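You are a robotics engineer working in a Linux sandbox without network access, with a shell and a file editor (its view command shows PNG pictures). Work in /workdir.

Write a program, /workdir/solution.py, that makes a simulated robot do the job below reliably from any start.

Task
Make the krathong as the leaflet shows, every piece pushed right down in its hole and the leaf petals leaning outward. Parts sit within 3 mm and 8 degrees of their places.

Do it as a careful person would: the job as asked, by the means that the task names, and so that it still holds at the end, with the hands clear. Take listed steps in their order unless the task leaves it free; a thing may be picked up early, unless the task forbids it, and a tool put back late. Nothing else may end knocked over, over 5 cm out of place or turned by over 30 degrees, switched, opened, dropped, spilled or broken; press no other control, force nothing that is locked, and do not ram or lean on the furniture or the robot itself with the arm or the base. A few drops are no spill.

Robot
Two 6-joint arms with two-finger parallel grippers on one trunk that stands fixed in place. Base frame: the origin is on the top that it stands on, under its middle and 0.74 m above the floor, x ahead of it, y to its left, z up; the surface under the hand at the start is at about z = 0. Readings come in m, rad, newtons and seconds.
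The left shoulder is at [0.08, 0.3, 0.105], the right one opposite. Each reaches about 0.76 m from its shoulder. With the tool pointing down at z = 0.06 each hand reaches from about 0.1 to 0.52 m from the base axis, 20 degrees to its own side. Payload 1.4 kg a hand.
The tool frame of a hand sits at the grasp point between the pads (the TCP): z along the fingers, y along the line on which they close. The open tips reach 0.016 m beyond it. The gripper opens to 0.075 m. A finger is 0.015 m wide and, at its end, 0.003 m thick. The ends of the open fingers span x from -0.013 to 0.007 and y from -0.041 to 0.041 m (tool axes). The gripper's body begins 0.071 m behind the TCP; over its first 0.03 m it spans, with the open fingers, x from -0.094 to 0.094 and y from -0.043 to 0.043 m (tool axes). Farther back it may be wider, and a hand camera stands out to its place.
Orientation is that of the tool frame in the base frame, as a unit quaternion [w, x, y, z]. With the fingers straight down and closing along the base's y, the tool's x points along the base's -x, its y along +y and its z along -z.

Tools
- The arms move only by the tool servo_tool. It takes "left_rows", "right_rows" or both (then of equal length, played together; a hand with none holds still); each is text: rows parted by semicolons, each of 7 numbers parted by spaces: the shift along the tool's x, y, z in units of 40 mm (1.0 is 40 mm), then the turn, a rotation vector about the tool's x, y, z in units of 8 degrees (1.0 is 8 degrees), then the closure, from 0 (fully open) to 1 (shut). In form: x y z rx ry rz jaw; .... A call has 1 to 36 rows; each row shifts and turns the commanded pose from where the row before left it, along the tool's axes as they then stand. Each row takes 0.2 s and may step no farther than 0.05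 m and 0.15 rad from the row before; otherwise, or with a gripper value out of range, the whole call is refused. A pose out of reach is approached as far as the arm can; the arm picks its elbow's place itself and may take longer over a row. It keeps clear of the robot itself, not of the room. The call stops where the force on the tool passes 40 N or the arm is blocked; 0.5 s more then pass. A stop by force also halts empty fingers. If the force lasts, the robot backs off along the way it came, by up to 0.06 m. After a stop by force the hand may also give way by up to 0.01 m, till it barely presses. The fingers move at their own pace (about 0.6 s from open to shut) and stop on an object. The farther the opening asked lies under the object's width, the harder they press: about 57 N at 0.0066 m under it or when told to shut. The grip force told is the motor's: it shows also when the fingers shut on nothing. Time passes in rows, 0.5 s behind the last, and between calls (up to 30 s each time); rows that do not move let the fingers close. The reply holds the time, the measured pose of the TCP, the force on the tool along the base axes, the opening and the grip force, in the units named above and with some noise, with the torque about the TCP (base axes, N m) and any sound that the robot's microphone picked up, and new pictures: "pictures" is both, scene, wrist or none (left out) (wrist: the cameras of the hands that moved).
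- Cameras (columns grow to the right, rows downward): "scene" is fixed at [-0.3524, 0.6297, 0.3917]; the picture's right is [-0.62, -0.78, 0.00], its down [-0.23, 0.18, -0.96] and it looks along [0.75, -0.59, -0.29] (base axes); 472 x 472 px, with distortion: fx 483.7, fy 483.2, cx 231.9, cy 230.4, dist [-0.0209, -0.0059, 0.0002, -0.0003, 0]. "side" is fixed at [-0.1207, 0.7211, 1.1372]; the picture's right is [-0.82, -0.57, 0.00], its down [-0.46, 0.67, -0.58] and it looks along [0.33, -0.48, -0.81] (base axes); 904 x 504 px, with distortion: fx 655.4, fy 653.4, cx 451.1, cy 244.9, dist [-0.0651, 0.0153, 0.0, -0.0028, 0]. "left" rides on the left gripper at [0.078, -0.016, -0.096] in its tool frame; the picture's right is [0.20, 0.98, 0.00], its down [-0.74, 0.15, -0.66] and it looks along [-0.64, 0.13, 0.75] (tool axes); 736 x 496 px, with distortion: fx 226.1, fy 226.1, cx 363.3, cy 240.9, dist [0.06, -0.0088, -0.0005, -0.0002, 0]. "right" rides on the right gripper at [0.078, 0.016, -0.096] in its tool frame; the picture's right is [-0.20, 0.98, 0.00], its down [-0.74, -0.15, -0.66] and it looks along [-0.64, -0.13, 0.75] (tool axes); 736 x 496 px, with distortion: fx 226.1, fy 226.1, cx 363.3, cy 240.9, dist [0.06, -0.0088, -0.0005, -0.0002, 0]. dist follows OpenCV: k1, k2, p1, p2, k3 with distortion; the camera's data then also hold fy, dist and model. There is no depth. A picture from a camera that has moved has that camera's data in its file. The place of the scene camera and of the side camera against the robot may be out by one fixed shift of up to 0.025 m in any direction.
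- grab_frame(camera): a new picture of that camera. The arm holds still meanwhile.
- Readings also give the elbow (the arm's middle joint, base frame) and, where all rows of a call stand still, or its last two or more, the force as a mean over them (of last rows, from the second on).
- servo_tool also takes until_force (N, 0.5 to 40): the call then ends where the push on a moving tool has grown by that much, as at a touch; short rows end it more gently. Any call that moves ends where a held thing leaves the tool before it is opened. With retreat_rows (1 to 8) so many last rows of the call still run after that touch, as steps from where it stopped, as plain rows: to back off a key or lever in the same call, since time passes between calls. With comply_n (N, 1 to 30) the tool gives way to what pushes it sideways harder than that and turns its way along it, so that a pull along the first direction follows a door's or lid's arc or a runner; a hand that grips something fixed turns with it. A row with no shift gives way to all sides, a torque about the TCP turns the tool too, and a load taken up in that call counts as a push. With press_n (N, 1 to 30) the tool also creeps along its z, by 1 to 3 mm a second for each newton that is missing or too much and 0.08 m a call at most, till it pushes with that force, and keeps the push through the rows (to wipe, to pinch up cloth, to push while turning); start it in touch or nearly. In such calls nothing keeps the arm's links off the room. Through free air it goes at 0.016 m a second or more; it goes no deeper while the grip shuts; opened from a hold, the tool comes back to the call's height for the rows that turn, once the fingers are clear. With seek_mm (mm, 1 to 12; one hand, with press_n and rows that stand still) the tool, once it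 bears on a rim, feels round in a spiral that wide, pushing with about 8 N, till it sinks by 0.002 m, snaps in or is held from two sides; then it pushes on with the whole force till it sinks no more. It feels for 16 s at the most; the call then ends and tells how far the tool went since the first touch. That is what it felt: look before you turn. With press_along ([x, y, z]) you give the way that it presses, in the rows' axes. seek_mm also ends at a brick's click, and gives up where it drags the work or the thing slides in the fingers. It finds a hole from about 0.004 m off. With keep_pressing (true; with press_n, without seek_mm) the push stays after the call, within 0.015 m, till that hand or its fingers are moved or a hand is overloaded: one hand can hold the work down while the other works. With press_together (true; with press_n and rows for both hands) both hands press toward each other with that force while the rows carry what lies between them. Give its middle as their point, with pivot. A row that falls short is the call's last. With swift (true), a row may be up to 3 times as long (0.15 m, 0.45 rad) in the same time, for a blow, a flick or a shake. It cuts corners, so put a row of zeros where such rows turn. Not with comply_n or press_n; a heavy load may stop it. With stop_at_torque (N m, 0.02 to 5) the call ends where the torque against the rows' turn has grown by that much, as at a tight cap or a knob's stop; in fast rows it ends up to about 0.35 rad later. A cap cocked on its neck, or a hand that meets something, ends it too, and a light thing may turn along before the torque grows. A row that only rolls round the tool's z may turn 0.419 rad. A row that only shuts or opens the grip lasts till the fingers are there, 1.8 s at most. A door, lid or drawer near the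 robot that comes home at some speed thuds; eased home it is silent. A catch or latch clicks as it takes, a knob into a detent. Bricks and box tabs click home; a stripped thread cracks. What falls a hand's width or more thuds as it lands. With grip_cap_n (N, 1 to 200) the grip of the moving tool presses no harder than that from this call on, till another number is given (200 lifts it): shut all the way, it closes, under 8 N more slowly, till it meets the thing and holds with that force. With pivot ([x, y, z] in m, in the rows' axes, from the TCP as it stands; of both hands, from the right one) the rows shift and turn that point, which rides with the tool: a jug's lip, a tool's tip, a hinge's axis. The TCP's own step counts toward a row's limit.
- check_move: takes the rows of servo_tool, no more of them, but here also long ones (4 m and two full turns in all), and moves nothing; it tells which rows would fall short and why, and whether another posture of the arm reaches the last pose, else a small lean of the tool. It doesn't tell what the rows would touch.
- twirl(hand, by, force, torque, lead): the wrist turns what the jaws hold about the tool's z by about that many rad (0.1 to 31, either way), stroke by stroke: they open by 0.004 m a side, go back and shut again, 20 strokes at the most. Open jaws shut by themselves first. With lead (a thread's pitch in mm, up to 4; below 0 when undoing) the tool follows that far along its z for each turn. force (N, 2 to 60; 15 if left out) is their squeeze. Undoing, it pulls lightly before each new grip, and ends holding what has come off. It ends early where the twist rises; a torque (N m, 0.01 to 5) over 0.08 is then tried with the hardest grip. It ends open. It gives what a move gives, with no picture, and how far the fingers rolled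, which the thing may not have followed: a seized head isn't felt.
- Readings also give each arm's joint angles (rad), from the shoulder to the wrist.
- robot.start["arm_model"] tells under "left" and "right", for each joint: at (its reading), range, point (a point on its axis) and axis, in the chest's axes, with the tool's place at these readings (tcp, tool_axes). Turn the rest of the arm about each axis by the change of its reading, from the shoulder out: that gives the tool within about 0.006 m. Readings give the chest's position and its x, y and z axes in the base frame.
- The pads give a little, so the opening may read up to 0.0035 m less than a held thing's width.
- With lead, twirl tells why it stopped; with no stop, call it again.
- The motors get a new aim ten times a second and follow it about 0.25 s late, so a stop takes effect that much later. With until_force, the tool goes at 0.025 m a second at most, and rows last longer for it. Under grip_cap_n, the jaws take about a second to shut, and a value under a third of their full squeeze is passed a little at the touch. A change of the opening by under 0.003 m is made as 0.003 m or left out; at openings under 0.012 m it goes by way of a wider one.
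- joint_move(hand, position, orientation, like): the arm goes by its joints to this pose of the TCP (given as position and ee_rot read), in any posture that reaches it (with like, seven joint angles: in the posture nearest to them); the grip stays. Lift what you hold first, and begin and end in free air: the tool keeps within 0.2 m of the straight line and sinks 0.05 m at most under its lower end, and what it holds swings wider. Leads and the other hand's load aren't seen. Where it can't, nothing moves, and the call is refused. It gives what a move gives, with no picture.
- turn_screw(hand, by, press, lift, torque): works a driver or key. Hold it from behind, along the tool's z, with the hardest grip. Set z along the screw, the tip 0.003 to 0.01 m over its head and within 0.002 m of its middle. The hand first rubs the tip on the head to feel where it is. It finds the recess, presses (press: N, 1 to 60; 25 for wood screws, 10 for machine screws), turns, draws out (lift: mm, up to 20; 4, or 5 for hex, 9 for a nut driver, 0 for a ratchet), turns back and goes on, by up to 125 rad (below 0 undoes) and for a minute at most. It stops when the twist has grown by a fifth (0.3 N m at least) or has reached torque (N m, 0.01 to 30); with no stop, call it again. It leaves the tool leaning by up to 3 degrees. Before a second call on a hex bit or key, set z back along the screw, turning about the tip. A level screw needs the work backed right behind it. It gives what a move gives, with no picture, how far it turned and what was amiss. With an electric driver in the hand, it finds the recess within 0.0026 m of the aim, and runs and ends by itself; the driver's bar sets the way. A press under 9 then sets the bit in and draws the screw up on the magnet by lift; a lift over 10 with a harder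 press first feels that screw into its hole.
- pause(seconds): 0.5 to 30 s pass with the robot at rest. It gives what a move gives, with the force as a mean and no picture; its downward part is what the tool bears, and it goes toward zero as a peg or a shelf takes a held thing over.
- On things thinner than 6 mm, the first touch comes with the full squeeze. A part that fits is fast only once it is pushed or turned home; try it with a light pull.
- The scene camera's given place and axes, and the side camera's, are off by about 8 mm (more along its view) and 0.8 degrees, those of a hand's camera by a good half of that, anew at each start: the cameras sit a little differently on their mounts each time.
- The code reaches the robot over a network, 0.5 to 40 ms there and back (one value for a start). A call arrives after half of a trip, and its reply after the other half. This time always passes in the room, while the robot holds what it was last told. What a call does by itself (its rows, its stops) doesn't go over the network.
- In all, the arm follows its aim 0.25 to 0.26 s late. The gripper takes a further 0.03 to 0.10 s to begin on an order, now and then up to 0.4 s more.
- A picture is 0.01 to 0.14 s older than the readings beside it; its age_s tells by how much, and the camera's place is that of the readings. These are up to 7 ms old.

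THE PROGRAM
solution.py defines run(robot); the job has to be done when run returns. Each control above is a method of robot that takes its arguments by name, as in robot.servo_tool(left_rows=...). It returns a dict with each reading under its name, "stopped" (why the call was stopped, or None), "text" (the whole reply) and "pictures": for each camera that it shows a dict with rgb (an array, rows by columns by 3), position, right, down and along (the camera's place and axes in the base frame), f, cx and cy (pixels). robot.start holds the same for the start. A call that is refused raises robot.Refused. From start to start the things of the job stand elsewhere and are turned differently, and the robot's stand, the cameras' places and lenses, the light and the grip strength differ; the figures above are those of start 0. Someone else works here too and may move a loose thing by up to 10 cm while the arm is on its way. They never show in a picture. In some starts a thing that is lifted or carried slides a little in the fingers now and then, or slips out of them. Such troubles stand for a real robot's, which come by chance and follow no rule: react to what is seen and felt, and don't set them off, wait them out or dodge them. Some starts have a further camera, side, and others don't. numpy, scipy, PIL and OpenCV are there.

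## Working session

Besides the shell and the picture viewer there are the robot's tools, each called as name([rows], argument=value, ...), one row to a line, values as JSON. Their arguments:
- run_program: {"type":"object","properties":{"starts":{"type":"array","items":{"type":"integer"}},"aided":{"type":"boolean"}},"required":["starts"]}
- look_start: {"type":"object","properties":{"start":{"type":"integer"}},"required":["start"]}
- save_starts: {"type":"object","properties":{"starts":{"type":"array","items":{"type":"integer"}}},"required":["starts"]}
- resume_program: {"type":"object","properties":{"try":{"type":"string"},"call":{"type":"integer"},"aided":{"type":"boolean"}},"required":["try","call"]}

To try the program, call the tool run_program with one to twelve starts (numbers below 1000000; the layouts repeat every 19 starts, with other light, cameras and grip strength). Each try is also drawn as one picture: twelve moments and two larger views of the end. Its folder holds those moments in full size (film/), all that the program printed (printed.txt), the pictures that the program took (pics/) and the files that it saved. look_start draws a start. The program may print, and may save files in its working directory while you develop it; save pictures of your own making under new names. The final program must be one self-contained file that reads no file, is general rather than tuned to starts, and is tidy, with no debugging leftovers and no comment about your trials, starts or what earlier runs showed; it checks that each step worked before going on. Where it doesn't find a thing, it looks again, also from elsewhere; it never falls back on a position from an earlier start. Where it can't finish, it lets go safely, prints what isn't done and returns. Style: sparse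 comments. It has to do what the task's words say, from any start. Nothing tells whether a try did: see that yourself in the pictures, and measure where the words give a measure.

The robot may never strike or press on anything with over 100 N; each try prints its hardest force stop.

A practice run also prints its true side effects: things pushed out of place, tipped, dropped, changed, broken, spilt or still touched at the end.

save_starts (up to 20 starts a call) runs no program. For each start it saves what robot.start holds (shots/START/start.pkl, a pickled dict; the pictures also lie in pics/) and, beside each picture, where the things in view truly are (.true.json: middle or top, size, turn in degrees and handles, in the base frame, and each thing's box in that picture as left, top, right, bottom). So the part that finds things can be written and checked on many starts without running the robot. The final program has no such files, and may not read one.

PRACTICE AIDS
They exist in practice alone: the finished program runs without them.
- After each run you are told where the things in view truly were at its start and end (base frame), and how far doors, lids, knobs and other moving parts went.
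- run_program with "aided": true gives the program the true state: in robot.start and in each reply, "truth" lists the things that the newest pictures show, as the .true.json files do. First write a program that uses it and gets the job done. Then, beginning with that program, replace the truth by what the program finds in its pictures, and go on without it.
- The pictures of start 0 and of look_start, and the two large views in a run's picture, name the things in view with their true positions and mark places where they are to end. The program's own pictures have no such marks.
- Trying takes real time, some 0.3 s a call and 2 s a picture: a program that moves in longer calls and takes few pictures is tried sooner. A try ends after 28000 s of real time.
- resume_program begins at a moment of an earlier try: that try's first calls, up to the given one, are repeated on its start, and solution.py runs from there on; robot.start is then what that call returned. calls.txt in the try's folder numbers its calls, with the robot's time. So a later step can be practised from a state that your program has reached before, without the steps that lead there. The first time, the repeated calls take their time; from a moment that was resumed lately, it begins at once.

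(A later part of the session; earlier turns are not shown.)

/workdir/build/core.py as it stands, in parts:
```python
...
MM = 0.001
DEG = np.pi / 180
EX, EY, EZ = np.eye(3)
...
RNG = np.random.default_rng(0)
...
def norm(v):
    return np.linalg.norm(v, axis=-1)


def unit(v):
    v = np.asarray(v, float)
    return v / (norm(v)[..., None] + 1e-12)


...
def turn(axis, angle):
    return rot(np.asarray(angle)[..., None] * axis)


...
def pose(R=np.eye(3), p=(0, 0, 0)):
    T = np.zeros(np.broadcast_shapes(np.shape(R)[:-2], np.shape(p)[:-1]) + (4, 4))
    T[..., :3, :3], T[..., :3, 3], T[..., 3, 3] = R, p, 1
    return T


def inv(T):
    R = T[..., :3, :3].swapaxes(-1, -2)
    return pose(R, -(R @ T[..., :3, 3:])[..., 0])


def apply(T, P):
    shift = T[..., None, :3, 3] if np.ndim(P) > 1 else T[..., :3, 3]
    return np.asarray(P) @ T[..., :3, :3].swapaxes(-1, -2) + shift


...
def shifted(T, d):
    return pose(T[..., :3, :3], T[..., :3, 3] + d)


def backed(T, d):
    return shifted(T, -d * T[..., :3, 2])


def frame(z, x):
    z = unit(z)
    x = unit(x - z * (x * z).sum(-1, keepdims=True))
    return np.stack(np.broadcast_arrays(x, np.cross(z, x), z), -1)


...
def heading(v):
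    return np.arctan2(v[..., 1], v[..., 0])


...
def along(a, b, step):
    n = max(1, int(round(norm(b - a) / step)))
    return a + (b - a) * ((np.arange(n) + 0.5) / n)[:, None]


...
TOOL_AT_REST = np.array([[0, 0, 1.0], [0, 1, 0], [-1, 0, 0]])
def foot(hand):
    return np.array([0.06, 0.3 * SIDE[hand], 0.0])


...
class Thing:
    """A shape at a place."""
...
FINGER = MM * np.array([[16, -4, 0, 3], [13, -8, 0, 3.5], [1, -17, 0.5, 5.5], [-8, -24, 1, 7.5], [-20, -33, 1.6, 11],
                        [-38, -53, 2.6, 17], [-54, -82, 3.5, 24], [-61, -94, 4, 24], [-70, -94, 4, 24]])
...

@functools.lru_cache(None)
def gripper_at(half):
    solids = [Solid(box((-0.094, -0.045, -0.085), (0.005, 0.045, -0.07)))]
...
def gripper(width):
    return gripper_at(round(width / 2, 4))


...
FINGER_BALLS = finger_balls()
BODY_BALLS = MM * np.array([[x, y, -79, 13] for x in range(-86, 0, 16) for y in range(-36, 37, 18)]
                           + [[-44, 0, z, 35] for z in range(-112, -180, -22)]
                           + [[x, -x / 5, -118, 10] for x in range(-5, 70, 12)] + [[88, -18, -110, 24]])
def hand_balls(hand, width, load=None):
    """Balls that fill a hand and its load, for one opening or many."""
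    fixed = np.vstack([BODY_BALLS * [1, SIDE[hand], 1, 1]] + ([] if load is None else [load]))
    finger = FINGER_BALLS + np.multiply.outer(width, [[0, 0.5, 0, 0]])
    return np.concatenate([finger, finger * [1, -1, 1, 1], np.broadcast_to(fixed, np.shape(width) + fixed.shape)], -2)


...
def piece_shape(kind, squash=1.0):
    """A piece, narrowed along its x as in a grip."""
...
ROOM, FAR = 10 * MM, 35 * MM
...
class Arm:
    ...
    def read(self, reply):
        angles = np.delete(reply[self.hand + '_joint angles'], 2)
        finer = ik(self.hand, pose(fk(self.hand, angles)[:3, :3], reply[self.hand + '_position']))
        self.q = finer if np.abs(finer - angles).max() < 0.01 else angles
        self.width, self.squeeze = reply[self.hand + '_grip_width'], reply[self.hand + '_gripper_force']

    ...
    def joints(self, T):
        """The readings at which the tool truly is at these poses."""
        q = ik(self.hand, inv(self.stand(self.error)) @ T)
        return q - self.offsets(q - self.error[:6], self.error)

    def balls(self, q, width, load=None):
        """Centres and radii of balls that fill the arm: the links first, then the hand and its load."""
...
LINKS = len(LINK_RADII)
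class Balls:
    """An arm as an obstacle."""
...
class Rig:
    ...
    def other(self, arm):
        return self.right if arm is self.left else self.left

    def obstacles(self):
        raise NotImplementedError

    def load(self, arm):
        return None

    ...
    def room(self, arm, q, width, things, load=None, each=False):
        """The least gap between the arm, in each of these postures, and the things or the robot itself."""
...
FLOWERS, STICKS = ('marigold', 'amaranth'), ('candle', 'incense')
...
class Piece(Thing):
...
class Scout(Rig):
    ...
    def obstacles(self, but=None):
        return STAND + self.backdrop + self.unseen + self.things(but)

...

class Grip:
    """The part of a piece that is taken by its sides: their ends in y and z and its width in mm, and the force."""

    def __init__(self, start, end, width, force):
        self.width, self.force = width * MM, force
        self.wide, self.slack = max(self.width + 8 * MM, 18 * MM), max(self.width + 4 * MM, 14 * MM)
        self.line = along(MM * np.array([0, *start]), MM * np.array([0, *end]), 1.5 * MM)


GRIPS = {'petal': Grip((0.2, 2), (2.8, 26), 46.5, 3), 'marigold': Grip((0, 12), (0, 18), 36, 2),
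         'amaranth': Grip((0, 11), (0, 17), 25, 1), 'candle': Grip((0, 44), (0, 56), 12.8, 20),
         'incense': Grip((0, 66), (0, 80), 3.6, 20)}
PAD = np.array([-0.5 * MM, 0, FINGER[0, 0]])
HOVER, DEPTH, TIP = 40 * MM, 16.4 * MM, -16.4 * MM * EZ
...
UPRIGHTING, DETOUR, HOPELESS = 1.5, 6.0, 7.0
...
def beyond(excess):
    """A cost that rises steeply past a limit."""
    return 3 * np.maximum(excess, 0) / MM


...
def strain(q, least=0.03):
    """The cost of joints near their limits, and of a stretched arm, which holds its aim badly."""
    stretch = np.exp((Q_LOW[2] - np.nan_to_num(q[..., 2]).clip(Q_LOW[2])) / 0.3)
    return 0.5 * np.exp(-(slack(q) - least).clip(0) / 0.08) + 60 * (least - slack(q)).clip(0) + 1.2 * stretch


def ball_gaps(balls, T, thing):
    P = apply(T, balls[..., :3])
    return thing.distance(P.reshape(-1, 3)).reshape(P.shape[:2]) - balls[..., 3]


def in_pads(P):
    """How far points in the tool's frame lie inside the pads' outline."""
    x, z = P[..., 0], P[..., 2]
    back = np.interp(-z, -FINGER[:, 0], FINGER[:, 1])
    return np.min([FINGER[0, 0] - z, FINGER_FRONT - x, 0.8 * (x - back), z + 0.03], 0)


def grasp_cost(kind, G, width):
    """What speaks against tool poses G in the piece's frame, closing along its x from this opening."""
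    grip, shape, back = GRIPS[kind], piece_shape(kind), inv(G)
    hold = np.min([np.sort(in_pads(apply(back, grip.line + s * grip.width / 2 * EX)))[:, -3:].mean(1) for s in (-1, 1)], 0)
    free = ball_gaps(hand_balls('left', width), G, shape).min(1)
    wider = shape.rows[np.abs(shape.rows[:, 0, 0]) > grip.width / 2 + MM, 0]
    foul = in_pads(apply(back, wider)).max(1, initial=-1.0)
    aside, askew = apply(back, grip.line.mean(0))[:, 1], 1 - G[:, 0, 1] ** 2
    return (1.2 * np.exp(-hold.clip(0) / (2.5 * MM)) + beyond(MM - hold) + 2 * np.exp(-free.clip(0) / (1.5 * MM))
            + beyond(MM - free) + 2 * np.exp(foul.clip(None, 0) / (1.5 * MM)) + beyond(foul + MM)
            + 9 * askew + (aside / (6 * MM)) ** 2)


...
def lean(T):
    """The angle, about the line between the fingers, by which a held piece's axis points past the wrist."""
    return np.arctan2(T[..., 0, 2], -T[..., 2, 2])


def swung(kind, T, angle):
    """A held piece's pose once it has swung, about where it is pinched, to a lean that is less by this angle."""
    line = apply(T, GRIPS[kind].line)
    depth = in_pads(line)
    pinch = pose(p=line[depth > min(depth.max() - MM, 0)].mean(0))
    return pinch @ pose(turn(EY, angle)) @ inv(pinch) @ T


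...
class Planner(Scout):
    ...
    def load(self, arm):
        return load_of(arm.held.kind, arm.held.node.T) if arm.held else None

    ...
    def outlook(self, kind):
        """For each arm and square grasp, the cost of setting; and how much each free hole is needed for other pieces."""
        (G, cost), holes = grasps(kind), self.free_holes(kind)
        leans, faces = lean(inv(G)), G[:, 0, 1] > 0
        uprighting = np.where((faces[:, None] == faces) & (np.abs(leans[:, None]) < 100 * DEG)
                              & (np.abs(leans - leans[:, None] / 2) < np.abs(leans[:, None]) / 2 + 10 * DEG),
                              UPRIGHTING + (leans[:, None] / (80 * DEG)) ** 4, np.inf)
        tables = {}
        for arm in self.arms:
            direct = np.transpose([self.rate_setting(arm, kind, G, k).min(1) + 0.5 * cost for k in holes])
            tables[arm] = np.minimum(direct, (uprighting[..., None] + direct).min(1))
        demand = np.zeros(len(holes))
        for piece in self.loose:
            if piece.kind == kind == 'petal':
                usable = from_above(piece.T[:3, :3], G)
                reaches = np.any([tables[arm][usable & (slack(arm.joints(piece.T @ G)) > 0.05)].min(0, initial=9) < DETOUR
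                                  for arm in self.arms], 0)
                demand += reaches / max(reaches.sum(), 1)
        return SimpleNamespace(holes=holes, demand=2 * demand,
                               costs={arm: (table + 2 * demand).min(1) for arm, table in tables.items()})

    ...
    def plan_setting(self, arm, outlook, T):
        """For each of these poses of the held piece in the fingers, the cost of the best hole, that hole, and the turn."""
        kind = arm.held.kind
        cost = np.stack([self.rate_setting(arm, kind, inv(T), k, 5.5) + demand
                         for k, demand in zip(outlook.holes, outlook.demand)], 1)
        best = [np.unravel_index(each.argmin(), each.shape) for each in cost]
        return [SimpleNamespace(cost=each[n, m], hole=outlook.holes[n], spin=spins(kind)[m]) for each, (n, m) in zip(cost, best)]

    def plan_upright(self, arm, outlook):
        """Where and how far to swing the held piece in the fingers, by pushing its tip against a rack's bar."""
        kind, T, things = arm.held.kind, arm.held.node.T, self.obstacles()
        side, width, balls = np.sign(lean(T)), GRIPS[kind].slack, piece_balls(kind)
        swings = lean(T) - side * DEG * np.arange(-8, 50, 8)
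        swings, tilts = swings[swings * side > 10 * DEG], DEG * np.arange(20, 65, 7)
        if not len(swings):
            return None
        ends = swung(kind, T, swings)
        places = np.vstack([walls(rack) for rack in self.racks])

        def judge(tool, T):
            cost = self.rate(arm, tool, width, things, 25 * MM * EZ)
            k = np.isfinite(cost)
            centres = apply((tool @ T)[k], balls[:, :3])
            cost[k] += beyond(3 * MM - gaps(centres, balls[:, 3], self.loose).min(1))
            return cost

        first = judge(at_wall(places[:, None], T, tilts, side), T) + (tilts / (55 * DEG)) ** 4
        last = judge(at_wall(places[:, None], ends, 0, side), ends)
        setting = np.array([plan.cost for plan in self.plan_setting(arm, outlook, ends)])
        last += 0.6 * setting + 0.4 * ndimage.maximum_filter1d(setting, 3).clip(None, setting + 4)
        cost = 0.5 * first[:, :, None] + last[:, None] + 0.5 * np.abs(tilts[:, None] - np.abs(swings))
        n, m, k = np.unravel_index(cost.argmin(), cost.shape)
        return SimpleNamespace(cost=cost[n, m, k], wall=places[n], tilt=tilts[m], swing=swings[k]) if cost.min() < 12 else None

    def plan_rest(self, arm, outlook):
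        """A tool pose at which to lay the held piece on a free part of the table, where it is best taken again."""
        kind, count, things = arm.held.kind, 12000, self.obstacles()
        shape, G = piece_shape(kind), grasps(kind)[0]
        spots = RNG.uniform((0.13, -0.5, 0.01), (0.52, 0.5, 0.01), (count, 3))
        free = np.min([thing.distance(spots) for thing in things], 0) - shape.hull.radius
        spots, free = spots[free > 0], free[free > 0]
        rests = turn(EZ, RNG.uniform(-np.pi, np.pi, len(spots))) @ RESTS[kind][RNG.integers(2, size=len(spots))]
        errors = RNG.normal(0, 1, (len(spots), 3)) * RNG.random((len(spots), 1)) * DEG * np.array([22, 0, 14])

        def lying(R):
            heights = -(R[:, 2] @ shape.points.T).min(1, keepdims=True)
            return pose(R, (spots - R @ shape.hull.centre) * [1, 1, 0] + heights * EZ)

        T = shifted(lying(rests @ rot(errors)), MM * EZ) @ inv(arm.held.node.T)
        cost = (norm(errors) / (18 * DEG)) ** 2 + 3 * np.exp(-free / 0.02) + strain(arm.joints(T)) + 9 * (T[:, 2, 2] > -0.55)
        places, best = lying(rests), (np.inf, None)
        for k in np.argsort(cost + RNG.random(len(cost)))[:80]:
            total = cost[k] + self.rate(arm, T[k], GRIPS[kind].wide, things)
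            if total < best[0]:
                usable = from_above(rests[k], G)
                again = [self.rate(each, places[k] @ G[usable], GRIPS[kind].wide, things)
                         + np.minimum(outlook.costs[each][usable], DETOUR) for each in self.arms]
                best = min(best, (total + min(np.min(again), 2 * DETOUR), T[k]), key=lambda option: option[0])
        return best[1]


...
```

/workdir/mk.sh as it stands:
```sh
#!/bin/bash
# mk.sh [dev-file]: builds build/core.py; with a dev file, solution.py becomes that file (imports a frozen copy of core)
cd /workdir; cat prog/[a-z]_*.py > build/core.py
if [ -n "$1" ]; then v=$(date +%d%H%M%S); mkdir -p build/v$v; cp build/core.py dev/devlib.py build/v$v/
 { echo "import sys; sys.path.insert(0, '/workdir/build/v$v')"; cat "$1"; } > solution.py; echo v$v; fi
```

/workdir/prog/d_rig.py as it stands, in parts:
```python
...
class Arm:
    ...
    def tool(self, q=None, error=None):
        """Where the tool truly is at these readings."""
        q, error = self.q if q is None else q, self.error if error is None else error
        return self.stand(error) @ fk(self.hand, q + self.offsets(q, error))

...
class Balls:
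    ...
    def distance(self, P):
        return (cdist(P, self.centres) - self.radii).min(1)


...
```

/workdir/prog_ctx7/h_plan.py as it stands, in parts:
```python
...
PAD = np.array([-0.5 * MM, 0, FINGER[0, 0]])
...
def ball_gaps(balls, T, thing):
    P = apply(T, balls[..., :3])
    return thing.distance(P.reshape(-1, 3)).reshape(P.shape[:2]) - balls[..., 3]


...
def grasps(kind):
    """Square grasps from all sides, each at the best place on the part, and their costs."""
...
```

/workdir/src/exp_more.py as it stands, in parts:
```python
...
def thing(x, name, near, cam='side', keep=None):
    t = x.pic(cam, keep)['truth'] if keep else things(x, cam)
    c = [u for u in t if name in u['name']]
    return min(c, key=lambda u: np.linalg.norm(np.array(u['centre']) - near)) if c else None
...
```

```bash
cd /workdir; for r in runs/035_start*; do grep -B1 "++ SEATED" $r/log.txt | grep "fix" | grep hole | awk '{print $3,$4,$(NF-8),$(NF-7),$(NF-6),$(NF-5),$(NF-4),$(NF-3),$(NF-2),$(NF-1)}' | sed 's/.*\(mar\|ama\|pet\|can\|inc\) \(q[0-9.]*\).*hole/\1 \2/' ; done | sort | cut -c1-50 | paste - - - | head -24; python3 tmp/dg.py 035_start4 | cut -c1-700 | head -12
```

```text
ama q0.73 0.5|2.8 tip [ 0.2 1.2 -16.3]	ama q0.73 0.7|0.2 tip [ 0.3 -0.5 -16.9]	ama q0.73 0.8|0.7 tip [ 0.5 0.3 -17. ]
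ama q0.74 0.7|0.8 tip [ 0. -0.4 -17.1]	ama q0.74 1.0|1.0 tip [ 0.6 0.3 -17.3]	ama q0.75 0.9|1.8 tip [ 1.1 -0.1 -17. ]
ama q0.77 1.3|3.1 tip [ 1.2 1.5 -17.1]	ama q0.78 0.4|0.3 tip [ -0.2 0.1 -16.8]	ama q0.78 1.0|0.5 tip [ 0.6 0.1 -17.2]
ama q0.79 0.8|2.1 tip [ 0.1 0.8 -17. ]	ama q0.81 0.4|0.5 tip [ 0.3 -0. -16.7]	ama q0.82 0.9|1.0 tip [ -0.1 0.5 -17.3]
can q0.72 0.7|0.0 tip [ 0.2 0.2 -15.8]	can q0.83 1.2|0.5 tip [ -0.4 -0.5 -17.4]	inc q0.55 0.5|0.9 tip [ -0.1 -0.2 -16.6]
inc q0.60 1.3|1.1 tip [ 0.8 0.1 -15.3]	inc q0.71 1.0|1.9 tip [ -0.4 0.4 -17.2]	mar q0.49 2.0|0.8 tip [ 0.6 -1. -14.6]
mar q0.50 1.2|0.8 tip [ -0.5 -0.2 -15.2]	mar q0.50 1.4|0.9 tip [ -0.5 0.3 -17.6]	mar q0.51 0.9|0.3 tip [ -0.3 -0.6 -16.9]
mar q0.57 0.8|1.6 tip [ 0.1 -1.1 -16.9]	mar q0.57 1.6|2.4 tip [ -0.8 1.5 -15.5]	mar q0.60 1.2|0.7 tip [ 0.7 -0.7 -15.6]
mar q0.60 2.1|0.4 tip [ 0.4 1. -14.7]	mar q0.61 1.6|0.8 tip [ -0.2 -0.5 -14.8]	mar q0.62 1.2|1.4 tip [ -0.9 -0.1 -15.8]
mar q0.69 1.3|1.3 tip [ 0.9 1.2 -15.9]	pet q0.64 1.1|1.9 tip [ -0.4 -1.4 -16. ]	pet q0.65 1.6|1.8 tip [ -1. 1.7 -16.8]
pet q0.68 0.6|1.0 tip [ 0.2 0.6 -16.6]	pet q0.72 0.6|1.9 tip [ 0. 0.6 -16.6]	pet q0.72 1.5|3.0 tip [ -0.1 1.5 -17.2]
pet q0.73 0.5|0.3 tip [ 0.2 -0.3 -16.2]	pet q0.74 0.6|2.6 tip [ 0.2 -0. -16.1]	pet q0.76 0.7|0.6 tip [ -0.6 -0.1 -16.1]
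pet q0.78 0.3|0.7 tip [ 0. -0.2 -16.4]	pet q0.79 0.4|0.8 tip [ 0.2 0.3 -16.2]	pet q0.79 0.5|0.9 tip [ -0.2 -0.3 -16.2]
pet q0.79 1.4|3.1 tip [ -0.9 1.6 -17.2]	pet q0.81 0.6|1.0 tip [ -0.4 -0.1 -16.7]	pet q0.82 0.2|1.0 tip [ 0.1 0.4 -16.5]
pet q0.82 1.1|3.8 tip [ -0.5 1.1 -17. ]	pet q0.83 0.9|0.8 tip [ 0.2 1. -16.6]	pet q0.84 0.2|1.6 tip [ -0.2 0.4 -16.3]
pet q0.84 0.3|0.7 tip [ -0.3 -0.2 -16.2]	pet q0.88 0.1|1.1 tip [ -0. 0.1 -16.4]	pet q0.90 1.2|0.4 tip [ -0.3 0.7 -15.4]
pet q0.91 0.3|0.6 tip [ 0.2 0.5 -16.5]		
 |84 mapped {mar: 0, ama: 0, pet: 1, can: 0, inc: 0}
 |84 pick mar [ 0.19 -0.45 0.03] t0 R l-17 r0.2 c0.5 |94 cl s33.0/8.9 p30.7/2.9 s30.7/3.6 |97 set mar in 1 R
 |150 pick mar [ 0.26 -0.08 0.05] t2 R l-13 r0.2 c0.5 |162 cl s34.2/1.2 p29.8/4.8 s29.8/4.9 |170 set mar in 1 R |192 ++ 1 mar
 |193 pick mar [ 0.24 -0.29 0.03] t0 R l-14 r0.3 c0.6 |200 !! the mar is not where it was < pick refit |208 !!!! BUG /devlib.py", line 120, in look_closer |208 !! bug < 
 |209 pick mar [ 0.16 -0.35 0.02] t0 R l-13 r0.4 c0.7 |219 cl s33.8/12.9 p30.7/3.8 s30.7/3.6 |222 set mar in 2 R |263 ++ 2 mar
 |264 look again |264 !! no clear way for the left arm < clear_doubts look_again travel
 |264 look again |264 !! no clear way for the left arm < clear_doubts look_again travel..............
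 |264 pick ama [ 0.26 -0.42 0.03] t0 R l-11 r0.1 c0.4 |274 cl s21.7/9.9 p20.6/3.9 s20.6/3.6 |277 set ama in 5 R |329 ++ 5 ama
 |330 pick ama [ 0.41 -0.48 0.03] t0 R l18 r0.4 c1.1 |343 cl s23.6/0.5 p23.6/1.1 s23.6/0.9 |346 set ama in 4 R |372 ++ 4 ama
 |373 pick ama [ 0.42 -0.26 0.03] t0 R l-48 r0.8 c1.7 |375 !! the ama is not where it was < pick refit |388 !!!! BUG /devlib.py", line 120, in look_closer |388 !! bug <  |409 !!!! BUG /devlib.py", line 120, in look_closer |409 !! bug < 
 |410 look again |452 !!!! BUG look again); super().look_again(*a); self.say( missing, {k: self.missing(k) for k in C.COUNTS}) |452 !! bug < 
 |452 look again |497 !!!! BUG look again); super().look_again(*a); self.say( missing, {k: self.missing(k) for k in C.COUNTS}) |497 !! bug < 
```

```bash
cd /workdir; ls runs/035_start4; cat runs/035_start4/printed.txt | head -20; python3 tmp/dg.py 035_start4 497 2000 | cut -c1-500 | head -20; grep -n "been moved" runs/035_start*/log.txt | head -5
```

```text
calls.pkl
calls.txt
film
film.png
fits
log.txt
map.pkl
pics
printed.txt
solution.py
states
  call 603 left stopped in row 22 (left hand): the arm was blocked (forearm on something outside); the com [-0.5   0.81  0.94  1.48  0.58  1.41] [-0.  0.  1.]
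seated 4 free [0, 3, 6, 7, 8, 9, 10, 11, 12, 13, 14, 15, 16, 17, 18]
 |497 !!!! BUG look again); super().look_again(*a); self.say( missing, {k: self.missing(k) for k in C.COUNTS}) |497 !! bug < 
 |497 look again |551 !!!! BUG look again); super().look_again(*a); self.say( missing, {k: self.missing(k) for k in C.COUNTS}) |551 !! bug < 
 |551 look again |590 !!!! BUG look again); super().look_again(*a); self.say( missing, {k: self.missing(k) for k in C.COUNTS}) |590 !! bug < 
 |590 look again |633 !!!! BUG look again); super().look_again(*a); self.say( missing, {k: self.missing(k) for k in C.COUNTS}) |633 !! bug < 
 |633 look again |676 !!!! BUG look again); super().look_again(*a); self.say( missing, {k: self.missing(k) for k in C.COUNTS}) |676 !! bug < 
 |676 pick pet [0.38 0.3 0.03] t77 L l-62 r0.5 c3.7 |689 cl s42.8/1.8 p39.4/4.7 s39.4/4.4 |692 upright pet L l-62 swing -22 t20 c1.1 at [0.22 0.12] |694 !! the base or a rack has been moved < upright check_hold fix |695 upright pet L l-62 swing -22 t20 c1.1 at [0.22 0.12] |697 !! the base or a rack has been moved < upright check_hold fix.................................................. |774 end
runs/035_start1/log.txt:317:898 !! SETBACK the base or a rack has been moved < work_on carry_on set_in check_hold fix
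runs/035_start1/log.txt:320:904 !! SETBACK the base or a rack has been moved < work_on carry_on set_in locate check_hold fix
runs/035_start1/log.txt:322:908 !! SETBACK the base or a rack has been moved < work_on carry_on set_in check_hold fix
runs/035_start1/log.txt:324:911 !! SETBACK the base or a rack has been moved < work_on carry_on set_in check_hold fix
runs/035_start1/log.txt:326:914 !! SETBACK the base or a rack has been moved < work_on carry_on set_in check_hold fix
```

```bash
cd /workdir; rm -rf prog_ctx8; cp -r prog prog_ctx8; python3 - <<'E'
import re
p='prog/h_plan.py';s=open(p).read()
def sub(a,b):
    global s
    assert s.count(a)==1,(s.count(a),a)
    s=s.replace(a,b)
sub(s[s.index('class Grip:'):s.index('PAD = ')],'''class Grip:
    """The part of a piece that is taken by its sides, and the point by which it is swung (y and z, in mm)."""

    def __init__(self, start, end, lever, width, play, force):
        self.line = along(MM * np.array([0, *start]), MM * np.array([0, *end]), 1.5 * MM)
        self.lever, self.width, self.force = MM * np.array([0, *lever]), width * MM, force
        self.wide, self.slack = (width + play) * MM, max(width + 4, 14) * MM


GRIPS = {'petal': Grip((0.2, 2), (2.8, 26), (10.3, 46), 46.5, 8, 3),
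         'marigold': Grip((0, 12), (0, 18), (0, -9), 36, 16, 2), 'amaranth': Grip((0, 11), (0, 17), (0, -9), 25, 16, 1),
         'candle': Grip((0, 44), (0, 56), (0, 10), 12.8, 12, 8), 'incense': Grip((0, 66), (0, 80), (0, 35), 3.6, 16, 8)}
''')
sub("PAD = np.array([-0.5 * MM, 0, FINGER[0, 0]])","PAD, NOSE = np.array([-0.5 * MM, 0, FINGER[0, 0]]), MM * np.array([1, 0, 12.5])")
sub("+ 2 * np.exp(-free.clip(0) / (1.5 * MM))\n","+ 2 * np.exp(-free.clip(0) / shy)\n")
sub("    aside, askew = apply(back","    shy = 3 * MM if kind in FLOWERS else 1.5 * MM\n    aside, askew = apply(back")
sub(s[s.index('def swung('):s.index('@functools.lru_cache(None)\ndef piece_balls')],'''def swung(kind, T, angle, pushed=True):
    """A held piece's pose once its lean is less by this angle. Pushed, it swings about the far side of the pinch."""
    line = apply(T, GRIPS[kind].line)
    depth = in_pads(line)
    pinch = line[depth > min(depth.max() - MM, 0)].mean(0)
    pivot = pose(p=pinch + pushed * 5 * MM * unit(pinch - apply(T, GRIPS[kind].lever)))
    return pivot @ pose(turn(EY, angle)) @ inv(pivot) @ T


def pushing(kind, T, swing, R, parts):
    """Poses of the other hand, in the holding one's frame, as its shut tips come near, swing the piece and draw back."""
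    spots, ahead = (apply(swung(kind, T, swing * each), GRIPS[kind].lever) for each in (parts, parts + 0.01))
    R = turn(EY, swing * (parts - 0.5) / 2) @ R[..., None, :, :]
    ways = unit(ahead - spots)
    arc = pose(R, spots - 6 * MM * ways - R @ NOSE)
    near, off = shifted(arc[..., :1, :, :], -10 * MM * ways[0]), shifted(arc[..., -1:, :, :], -4 * MM * ways[-1])
    return np.concatenate([backed(near, 30 * MM), near, arc, off, backed(off, HOVER)], -3)


''')
sub(s[s.index('        uprighting = np.where('):s.index('        tables = {}')],'''        swings = np.abs(leans[:, None] - leans)
        uprighting = np.where((faces[:, None] == faces) & (np.abs(leans[:, None]) < 150 * DEG),
                              UPRIGHTING + (swings / (95 * DEG)) ** 4, np.inf)
''')
sub(s[s.index('    def plan_upright('):s.index('    def plan_rest(')],'''    def rate_pushes(self, arm, swing):
        """Ways to turn the other hand for a push on the held piece, and their costs."""
        kind, T, parts = arm.held.kind, arm.held.node.T, np.linspace(0, 1, 3)
        way = np.diff(apply(swung(kind, T, swing * parts[::2]), GRIPS[kind].lever), axis=0)
        R = frame(unit(way) + RNG.normal(0, 0.7, (300, 3)) * [1, 0.6, 1], RNG.normal(size=(300, 3)))
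        path, pusher = pushing(kind, T, swing, R, parts), hand_balls(self.other(arm).hand, 0)
        holder = [gripper(arm.width), Balls(*np.hsplit(hand_balls(arm.hand, 0)[-12:], [3])[:1], BODY_BALLS[-12:, 3])]
        shank = pusher[norm(pusher[:, :3] - NOSE) > 9 * MM]
        cost = (1 - R[:, :, 2] @ unit(way[0])) + 0.6 * (kind != 'petal') * (1 - np.abs(R[:, 1, 0]))
        for n, part in zip((4, 2, 3, 1, 0, 6), (1, 0, 0.5, 0, 0, 1)):
            k = np.flatnonzero(cost < 5)
            hands = np.min([ball_gaps(pusher, path[k, n], shape).min(1) for shape in holder], 0)
            free = ball_gaps(shank, path[k, n], Thing(arm.held.shape, swung(kind, T, swing * part))).min(1)
            cost[k] += 6 * np.exp(-hands.clip(0) / (3 * MM)) + beyond(3 * MM - hands) + beyond(MM - free)
        k = np.argsort(cost)[:min(40, (cost < 4).sum())]
        return R[k], path[k][:, [0, 2, 4, 6]], cost[k]

    def plan_meeting(self, arm, swing):
        """Where the hands meet, low over the table, so that the other one can swing the held piece."""
        helper, things, count = self.other(arm), self.obstacles(), 5000
        R, paths, costs = self.rate_pushes(arm, swing)
        if not len(R):
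            return None
        spots = RNG.uniform((0.15, -0.3, 0.08), (0.5, 0.3, 0.3), (count, 3))
        pitch, yaw, roll = RNG.uniform([-0.6, -1.3, -2], [2, 1.3, 2], (count, 3)).T
        T = pose(turn(EZ, heading(spots - foot(arm.hand))) @ turn(EY, pitch) @ turn(EZ, yaw) @ turn(EX, roll) @ TOOL_AT_REST, spots)
        q = arm.joints(T)
        over_base = np.exp(-(norm((spots - self.base.T[:3, 3])[:, :2]) / 0.1) ** 4)
        cost = strain(q, 0.1) + 8 * spots[:, 2] + 0.7 * over_base
        k = np.argsort(cost)[:1500]
        k = k[self.room(arm, np.nan_to_num(q[k]), arm.width, things, self.load(arm)) > 2 * ROOM][:500]
        others = helper.joints(T[k, None, None] @ paths)
        cost = cost[k, None] + costs + strain(others, 0.08).max(-1)
        for n, m in zip(*np.unravel_index(np.argsort(cost, None)[:400], cost.shape)):
            if cost[n, m] < 10 and self.room(helper, others[n, m], 0, things).min() > 2 * ROOM:
                (a, ra), (b, rb) = arm.balls(q[k[n]][None], arm.width), helper.balls(others[n, m], 0)
                apart = norm(a[0, :, None, None] - b[:, :LINKS]) - ra[:, None, None] - rb[:LINKS]
                across = norm(a[0, :LINKS, None, None] - b) - ra[:LINKS, None, None] - rb
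                if min(apart.min(), across.min()) > 25 * MM:
                    return SimpleNamespace(q=q[k[n]], R=R[m], swing=swing)
        return None

    def plan_upright(self, arm, outlook, limit):
        """How to swing the held piece in the fingers, so that setting it costs less than the limit; None if there is no way."""
        kind, T = arm.held.kind, arm.held.node.T
        swings = lean(T) - DEG * np.arange(-48, 49, 8)
        setting = np.array([plan.cost for plan in self.plan_setting(arm, outlook, swung(kind, T, swings))])
        cost = 0.6 * setting + 0.4 * ndimage.maximum_filter1d(setting, 3).clip(None, setting + 4) + 0.4 * np.abs(swings)
        for k in np.argsort(cost)[:5]:
            for most in (100 * DEG, 50 * DEG) if setting[k] + UPRIGHTING < limit and abs(swings[k]) > 6 * DEG else ():
                plan = self.plan_meeting(arm, swings[k].clip(-most, most))
                if plan:
                    return plan
        return None

''')
s=s.replace("holder = [gripper(arm.width), Balls(*np.hsplit(hand_balls(arm.hand, 0)[-12:], [3])[:1], BODY_BALLS[-12:, 3])]",
 "back = hand_balls(arm.hand, 0)[-12:]\n        holder = [gripper(arm.width), Balls(back[:, :3], back[:, 3])]")
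open(p,'w').write(s)
E
./mk.sh; python3 -c "
import sys;sys.path.insert(0,'build')
from core import *
print(len(FINGER_BALLS),len(BODY_BALLS),(BODY_BALLS[-13:]*1e3).round())"
```

```text
68 42 [[  -6.   36.  -79.   13.]
 [ -44.    0. -112.   35.]
 [ -44.    0. -134.   35.]
 [ -44.    0. -156.   35.]
 [ -44.    0. -178.   35.]
 [  -5.    1. -118.   10.]
 [   7.   -1. -118.   10.]
 [  19.   -4. -118.   10.]
 [  31.   -6. -118.   10.]
 [  43.   -9. -118.   10.]
 [  55.  -11. -118.   10.]
 [  67.  -13. -118.   10.]
 [  88.  -18. -110.   24.]]
```

```bash
cd /workdir; python3 - <<'E'
p='prog/h_plan.py';s=open(p).read()
def sub(a,b):
    global s
    assert s.count(a)==1,(s.count(a),a)
    s=s.replace(a,b)
sub("""        back = hand_balls(arm.hand, 0)[-12:]
        holder = [gripper(arm.width), Balls(back[:, :3], back[:, 3])]
""","""        holder = hand_balls(arm.hand, arm.width)
""")
sub("hands = np.min([ball_gaps(pusher, path[k, n], shape).min(1) for shape in holder], 0)","hands = ball_gaps(pusher, path[k, n], Balls(holder[:, :3], holder[:, 3])).min(1)")
sub("return SimpleNamespace(q=q[k[n]], R=R[m], swing=swing)","return SimpleNamespace(q=q[k[n]], R=R[m], swing=swing, cost=cost[n, m])")
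sub("return thing.distance(P.reshape(-1, 3)).reshape(P.shape[:2]) - balls[..., 3]","return thing.distance(P.reshape(-1, 3)).reshape(P.shape[:-1]) - balls[..., 3]")
open(p,'w').write(s)
E
./mk.sh; cat > tmp/x1.py <<'E'
from hd import *
import warnings;warnings.simplefilter('ignore')
S=load(9,Planner,False)
for kind,a,cases in (('petal',S.left,[(90,0),(-90,0),(110,10),(-110,-10),(70,-20),(-70,20),(0,25),(0,-25),(135,35),(-135,-35)]),('marigold',S.right,[(60,0),(-60,0),(135,35),(-135,-35)]),('amaranth',S.right,[(80,0),(-80,0)]),('incense',S.right,[(90,0),(-90,0)])):
    G,c=grasps(kind);L=lean(inv(G))/DEG
    for l0,l1 in cases:
      for face in (1,-1)[:1+(kind=='petal')]:
        k=np.argmin(np.abs(L-l0)+1e3*(G[:,0,1]*face<0));T=inv(G[k]);a.held=Piece(kind,T);a.width=GRIPS[kind].width*(.87 if kind!='incense' else 1)
        a.held.shape=piece_shape(kind,.87);sw=lean(T)-l1*DEG;t0=time.time();R,P,cs=S.rate_pushes(a,sw);t1=time.time();m=S.plan_meeting(a,sw)
        e=swung(kind,T,sw);d=in_pads(apply(e,GRIPS[kind].line))
        print(kind[:3],int(L[k]),l1,face,'n',len(R),cs[:1].round(1),'%.1f %.1f'%(t1-t0,time.time()-t1),m and ('%.1f'%m.cost,a.tool(m.q)[:3,3].round(2),a.tool(m.q)[:3,2].round(1),'pz',m.R[:,2].round(1),'px',m.R[:,0].round(1)),'hold %.1f tipz %.1f'%(d.max()*1e3,apply(inv(e),PAD)[2]*1e3))
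    a.held=None
E
OMP_NUM_THREADS=1 python3 tmp/x1.py 2>&1 | sed 's/array//g'
```

```text
pet 89 0 1 n 40 [0.] 0.3 0.5 ('1.9', ([0.25, 0.05, 0.19]), ([ 0.1, -1. , -0.1]), 'pz', ([-0.4,  0.1, -0.9]), 'px', ([-0.9,  0.2,  0.4])) hold 10.6 tipz 3.8
pet 89 0 -1 n 28 [0.4] 0.1 0.4 ('2.1', ([0.26, 0.02, 0.21]), ([ 0.3, -0.9, -0. ]), 'pz', ([-0.6, -0.1, -0.8]), 'px', ([-0.7,  0.5,  0.5])) hold 9.4 tipz 7.9
pet -89 0 1 n 2 [1.6] 0.1 0.4 ('5.6', ([0.41, 0.22, 0.2 ]), ([ 0.7, -0.7, -0.1]), 'pz', ([ 0.8,  0. , -0.5]), 'px', ([-0.5,  0.1, -0.8])) hold 2.0 tipz 7.9
pet -89 0 -1 n 37 [0.2] 0.2 0.4 ('2.2', ([0.44, 0.16, 0.15]), ([ 0.3, -0.9, -0.2]), 'pz', ([ 0.9,  0.1, -0.5]), 'px', ([-0.4, -0.4, -0.8])) hold 4.1 tipz 3.8
pet 112 10 1 n 40 [0.] 0.3 0.4 None hold 10.3 tipz -0.3
pet 112 10 -1 n 40 [0.2] 0.2 0.3 ('1.8', ([0.39, 0.06, 0.17]), ([ 0.5, -0.9, -0.1]), 'pz', ([-0.9, -0.2, -0.4]), 'px', ([ 0.2,  0.5, -0.8])) hold 12.9 tipz 4.5
pet -112 -10 1 n 3 [1.9] 0.1 0.2 None hold 1.7 tipz 5.3
pet -112 -10 -1 n 40 [0.2] 0.1 0.7 ('2.9', ([ 0.22, -0.  ,  0.17]), ([-0.1, -1. , -0. ]), 'pz', ([ 0.1,  0.4, -0.9]), 'px', ([ 0.8, -0.6, -0.1])) hold 7.1 tipz 0.7
pet 67 -20 1 n 40 [0.1] 0.3 0.4 ('2.2', ([0.39, 0.18, 0.19]), ([ 0.4, -0.7, -0.6]), 'pz', ([-0.8,  0.2, -0.5]), 'px', ([-0.5, -0.8,  0.4])) hold 9.2 tipz 5.8
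pet 67 -20 -1 n 8 [0.6] 0.1 0.2 ('2.0', ([0.29, 0.29, 0.16]), ([ 0.9, -0.2, -0.4]), 'pz', ([-1. , -0.1, -0.1]), 'px', ([ 0.1,  0.4, -0.9])) hold 4.9 tipz 9.6
pet -67 20 1 n 0 [] 0.1 0.1 None hold 3.8 tipz 10.9
pet -67 20 -1 n 9 [0.6] 0.1 0.2 ('2.2', ([0.44, 0.11, 0.15]), ([ 0.2, -1. , -0.2]), 'pz', ([ 0.8,  0. , -0.6]), 'px', ([-0.5, -0.2, -0.8])) hold 3.8 tipz 6.5
pet 0 25 1 n 0 [] 0.1 0.1 None hold 4.9 tipz 11.4
pet 0 25 -1 n 7 [1.4] 0.1 0.2 ('2.7', ([ 0.19, -0.04,  0.13]), ([ 0.4, -0.9, -0.2]), 'pz', ([ 0.7,  0. , -0.7]), 'px', ([0.7, 0.2, 0.7])) hold 5.8 tipz 10.7
pet 0 -25 1 n 40 [0.2] 0.2 0.4 ('1.2', ([0.2 , 0.09, 0.1 ]), ([-0.2, -0.4, -0.9]), 'pz', ([-0.9,  0.3, -0.1]), 'px', ([-0.3, -0.9, -0.2])) hold 9.8 tipz 10.7
pet 0 -25 -1 n 2 [2.6] 0.2 0.2 ('3.4', ([0.3 , 0.08, 0.15]), ([ 0.2, -0.9, -0.4]), 'pz', ([-0.9,  0. , -0.5]), 'px', ([-0.5, -0.5,  0.7])) hold 6.9 tipz 11.4
pet 135 35 1 n 40 [0.] 0.2 0.4 ('2.2', ([0.19, 0.02, 0.21]), ([-0.1, -1. ,  0. ]), 'pz', ([-0.1,  0.2, -1. ]), 'px', ([0.1, 1. , 0.2])) hold 8.9 tipz -0.5
pet 135 35 -1 n 40 [0.] 0.2 0.5 None hold 10.5 tipz 2.7
pet -135 -35 1 n 40 [0.2] 0.1 0.3 ('2.3', ([ 0.19, -0.04,  0.19]), ([-0.1, -1. , -0.1]), 'pz', ([ 0.3,  0.2, -0.9]), 'px', ([ 0.9, -0.1,  0.3])) hold 9.6 tipz 4.4
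pet -135 -35 -1 n 40 [0.] 0.5 0.5 ('1.8', ([0.25, 0.11, 0.15]), ([ 0.3, -0.9, -0.1]), 'pz', ([-0. ,  0.5, -0.9]), 'px', ([ 0.7, -0.6, -0.4])) hold 12.3 tipz -0.5
mar 59 0 1 n 40 [0.3] 0.3 0.5 ('1.3', ([ 0.33, -0.25,  0.12]), ([ 0.4,  0.6, -0.7]), 'pz', ([ 1. , -0.2, -0.1]), 'px', ([ 0.2,  1. , -0.2])) hold 0.7 tipz 13.9
mar -59 0 1 n 40 [0.1] 0.2 0.4 ('1.3', ([ 0.2 , -0.19,  0.13]), ([ 0.3,  0.5, -0.8]), 'pz', ([-1. , -0.2,  0.1]), 'px', ([ 0.2, -0.9, -0.3])) hold 1.2 tipz 13.9
mar 135 35 1 n 0 [] 0.2 0.1 None hold -1.7 tipz 18.4
mar -135 -35 1 n 0 [] 0.1 0.2 None hold -1.7 tipz 18.4
ama 82 0 1 n 15 [1.6] 0.1 0.2 ('3.4', ([ 0.21, -0.13,  0.16]), ([ 0.4,  0.7, -0.6]), 'pz', ([ 0.9,  0.1, -0.3]), 'px', ([ 0.2, -0.9,  0.3])) hold 0.5 tipz 15.7
ama -82 0 1 n 32 [0.4] 0.1 0.4 ('2.0', ([0.46, 0.03, 0.14]), ([ 0.3,  0.9, -0.3]), 'pz', ([-0.9, -0.4, -0.3]), 'px', ([ 0.5, -0.8, -0.2])) hold -1.2 tipz 15.7
inc 89 0 1 n 12 [0.8] 0.1 0.3 ('2.5', ([ 0.22, -0.09,  0.1 ]), ([-0.4,  0.6, -0.7]), 'pz', ([ 0.9, -0.4, -0.1]), 'px', ([-0.4, -0.9, -0.2])) hold 2.0 tipz 75.5
inc -89 0 1 n 15 [0.2] 0.1 0.4 ('1.5', ([ 0.3 , -0.2 ,  0.12]), ([ 0.5,  0.7, -0.6]), 'pz', ([-1. , -0.1, -0.1]), 'px', ([ 0.1, -0.9, -0.4])) hold 2.4 tipz 75.5
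```

```bash
cd /workdir; cat tmp/u1.py | head -40; OMP_NUM_THREADS=1 python3 tmp/u1.py 035 2>&1 | cut -c1-170 | head -50
```

```text
from hd import *
import re
for run in sorted(glob.glob('/workdir/runs/%s_start*'%sys.argv[1])):
    try: L=open(run+'/log.txt').read().split('\n')
    except: continue
    marks=[(int(s.split()[0]),s,i) for i,s in enumerate(L) if ' == ' in s]
    for (n,s,i),(m,s2,j) in zip(marks,marks[1:]):
        if 'upright' not in s or m-n<6: continue
        A,B=(pickle.load(open(run+'/states/%04d.pkl'%k,'rb')) for k in (n,m));h='left' if 'left' in s else 'right'
        kind,T=A['held'][h];line=apply(T,GRIPS[kind].line);d=in_pads(line);k=d>min(d.max()-MM,0);p=GRIPS[kind].line[k].mean(0)
        out='%s %d %s %s l%d %s pinch z%.0f depth %.1f at x%.0f z%.0f'%(run[-7:],n,kind[:3],h[0],lean(T)/DEG,re.search(r'swing \S+ tilt \d+',s)[0],p[2]*1e3,d.max()*1e3,*apply(T,p)[[0,2]]*1e3)
        q=re.findall(r'q([\d.-]+) moved.* w([\d.]+) f([\d.]+)',' \n'.join(L[i:j]))
        if B['held'][h] and 'left the' not in ' '.join(L[i:j]):
            U=B['held'][h][1];out+=' -> l%d moved %s'%(lean(U)/DEG,((apply(U,p)-apply(T,p))[[0,2]]*1e3).round(1))
        else: out+=' LOST'
        print(out,q[-1] if q else '')
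_start1 363 pet l l41 swing 49 tilt 34 pinch z10 depth 7.5 at x1 z6 -> l38 moved [-0.1  0.4] ('0.84', '41.5', '3.2')
_start1 372 pet l l38 swing 38 tilt 34 pinch z10 depth 7.4 at x1 z6 -> l27 moved [1. 3.] ('0.25', '41.5', '3.2')
_start1 381 pet l l27 swing 35 tilt 34 pinch z10 depth 5.2 at x2 z9 -> l21 moved [-0.3 -3.5] ('0.48', '41.5', '2.8')
_start1 534 pet l l-84 swing -60 tilt 34 pinch z16 depth 2.9 at x-1 z14 LOST ('0.82', '42.3', '3.1')
_start1 571 pet l l85 swing 69 tilt 41 pinch z18 depth 4.5 at x-0 z12 LOST ('0.76', '40.8', '3.7')
start12 279 mar r l-90 swing -98 tilt 41 pinch z15 depth 9.3 at x-6 z3 -> l-5 moved [ 1.7 -4.5] ('0.64', '32.6', '2.7')
start12 1041 ama r l70 swing 54 tilt 34 pinch z15 depth -4.3 at x2 z21 LOST ('0.78', '20.0', '2.4')
start12 1417 pet l l61 swing 45 tilt 34 pinch z14 depth 2.7 at x3 z14 -> l26 moved [-1.7  3.5] ('0.73', '40.1', '3.9')
start12 1493 pet l l-100 swing -60 tilt 48 pinch z10 depth 3.8 at x-0 z12 -> l-89 moved [-0.2  0.8] ('0.64', '40.5', '3.5')
start12 1502 pet l l-89 swing -57 tilt 34 pinch z10 depth 3.0 at x-1 z13 LOST ('0.69', '40.5', '4.0')
start12 1926 pet l l-69 swing -45 tilt 34 pinch z12 depth 2.1 at x-2 z14 -> l-33 moved [-2.7  4.6] ('0.74', '42.8', '1.8')
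start12 1958 pet l l-35 swing -11 tilt 20 pinch z20 depth -2.1 at x-11 z13 -> l-24 moved [-0.2 -0.3] ('0.81', '42.8', '2.1')
start12 2008 pet l l-75 swing -51 tilt 34 pinch z19 depth 0.7 at x-4 z15 -> l-31 moved [-3.3  2.2] ('0.80', '40.9', '3.2')
start12 2090 pet l l-61 swing -69 tilt 34 pinch z18 depth -0.5 at x-6 z15 LOST ('0.71', '42.5', '2.3')
start12 2919 inc r l-55 swing -15 tilt 20 pinch z73 depth 8.2 at x1 z9 -> l-44 moved [-1.3 -3.4] ('0.80', '3.8', '20.1')
start12 2930 inc r l-44 swing -52 tilt 34 pinch z73 depth 9.8 at x-0 z6 -> l7 moved [ 6.3 -8.3] ('0.86', '4.1', '22.1')
start12 3097 inc r l45 swing 37 tilt 27 pinch z67 depth -3.1 at x10 z-12 LOST ('0.60', '4.3', '18.7')
start12 3105 inc r l45 swing 37 tilt 27 pinch z67 depth -3.0 at x10 z-12 LOST 
start17 914 pet l l-58 swing -34 tilt 34 pinch z22 depth 0.3 at x-6 z14 -> l-30 moved [-1.1  0.6] ('0.53', '39.4', '3.9')
_start2 166 mar r l61 swing 53 tilt 34 pinch z15 depth 5.0 at x2 z10 -> l13 moved [3.  1.1] ('0.84', '30.1', '4.8')
_start2 514 pet r l-93 swing -69 tilt 34 pinch z13 depth 3.9 at x-1 z13 -> l-42 moved [-2.9  4.6] ('0.85', '40.3', '4.3')
_start2 563 pet l l30 swing 38 tilt 34 pinch z18 depth 7.1 at x-0 z8 -> l4 moved [ 2.8 -1.6] ('0.79', '42.3', '2.3')
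_start2 573 pet l l4 swing 12 tilt 20 pinch z17 depth 5.0 at x2 z7 -> l-6 moved [-0.3  1.3] ('0.69', '42.3', '2.1')
_start2 621 pet l l39 swing 47 tilt 34 pinch z18 depth 7.8 at x-2 z8 -> l7 moved [2.8 1.8] ('0.89', '41.6', '2.9')
_start2 632 pet l l7 swing 15 tilt 20 pinch z18 depth 5.8 at x1 z9 -> l0 moved [0.1 0.8] ('0.78', '41.6', '3.0')
_start2 739 pet r l-83 swing -59 tilt 34 pinch z14 depth 2.4 at x-2 z14 LOST ('0.79', '40.9', '3.9')
```

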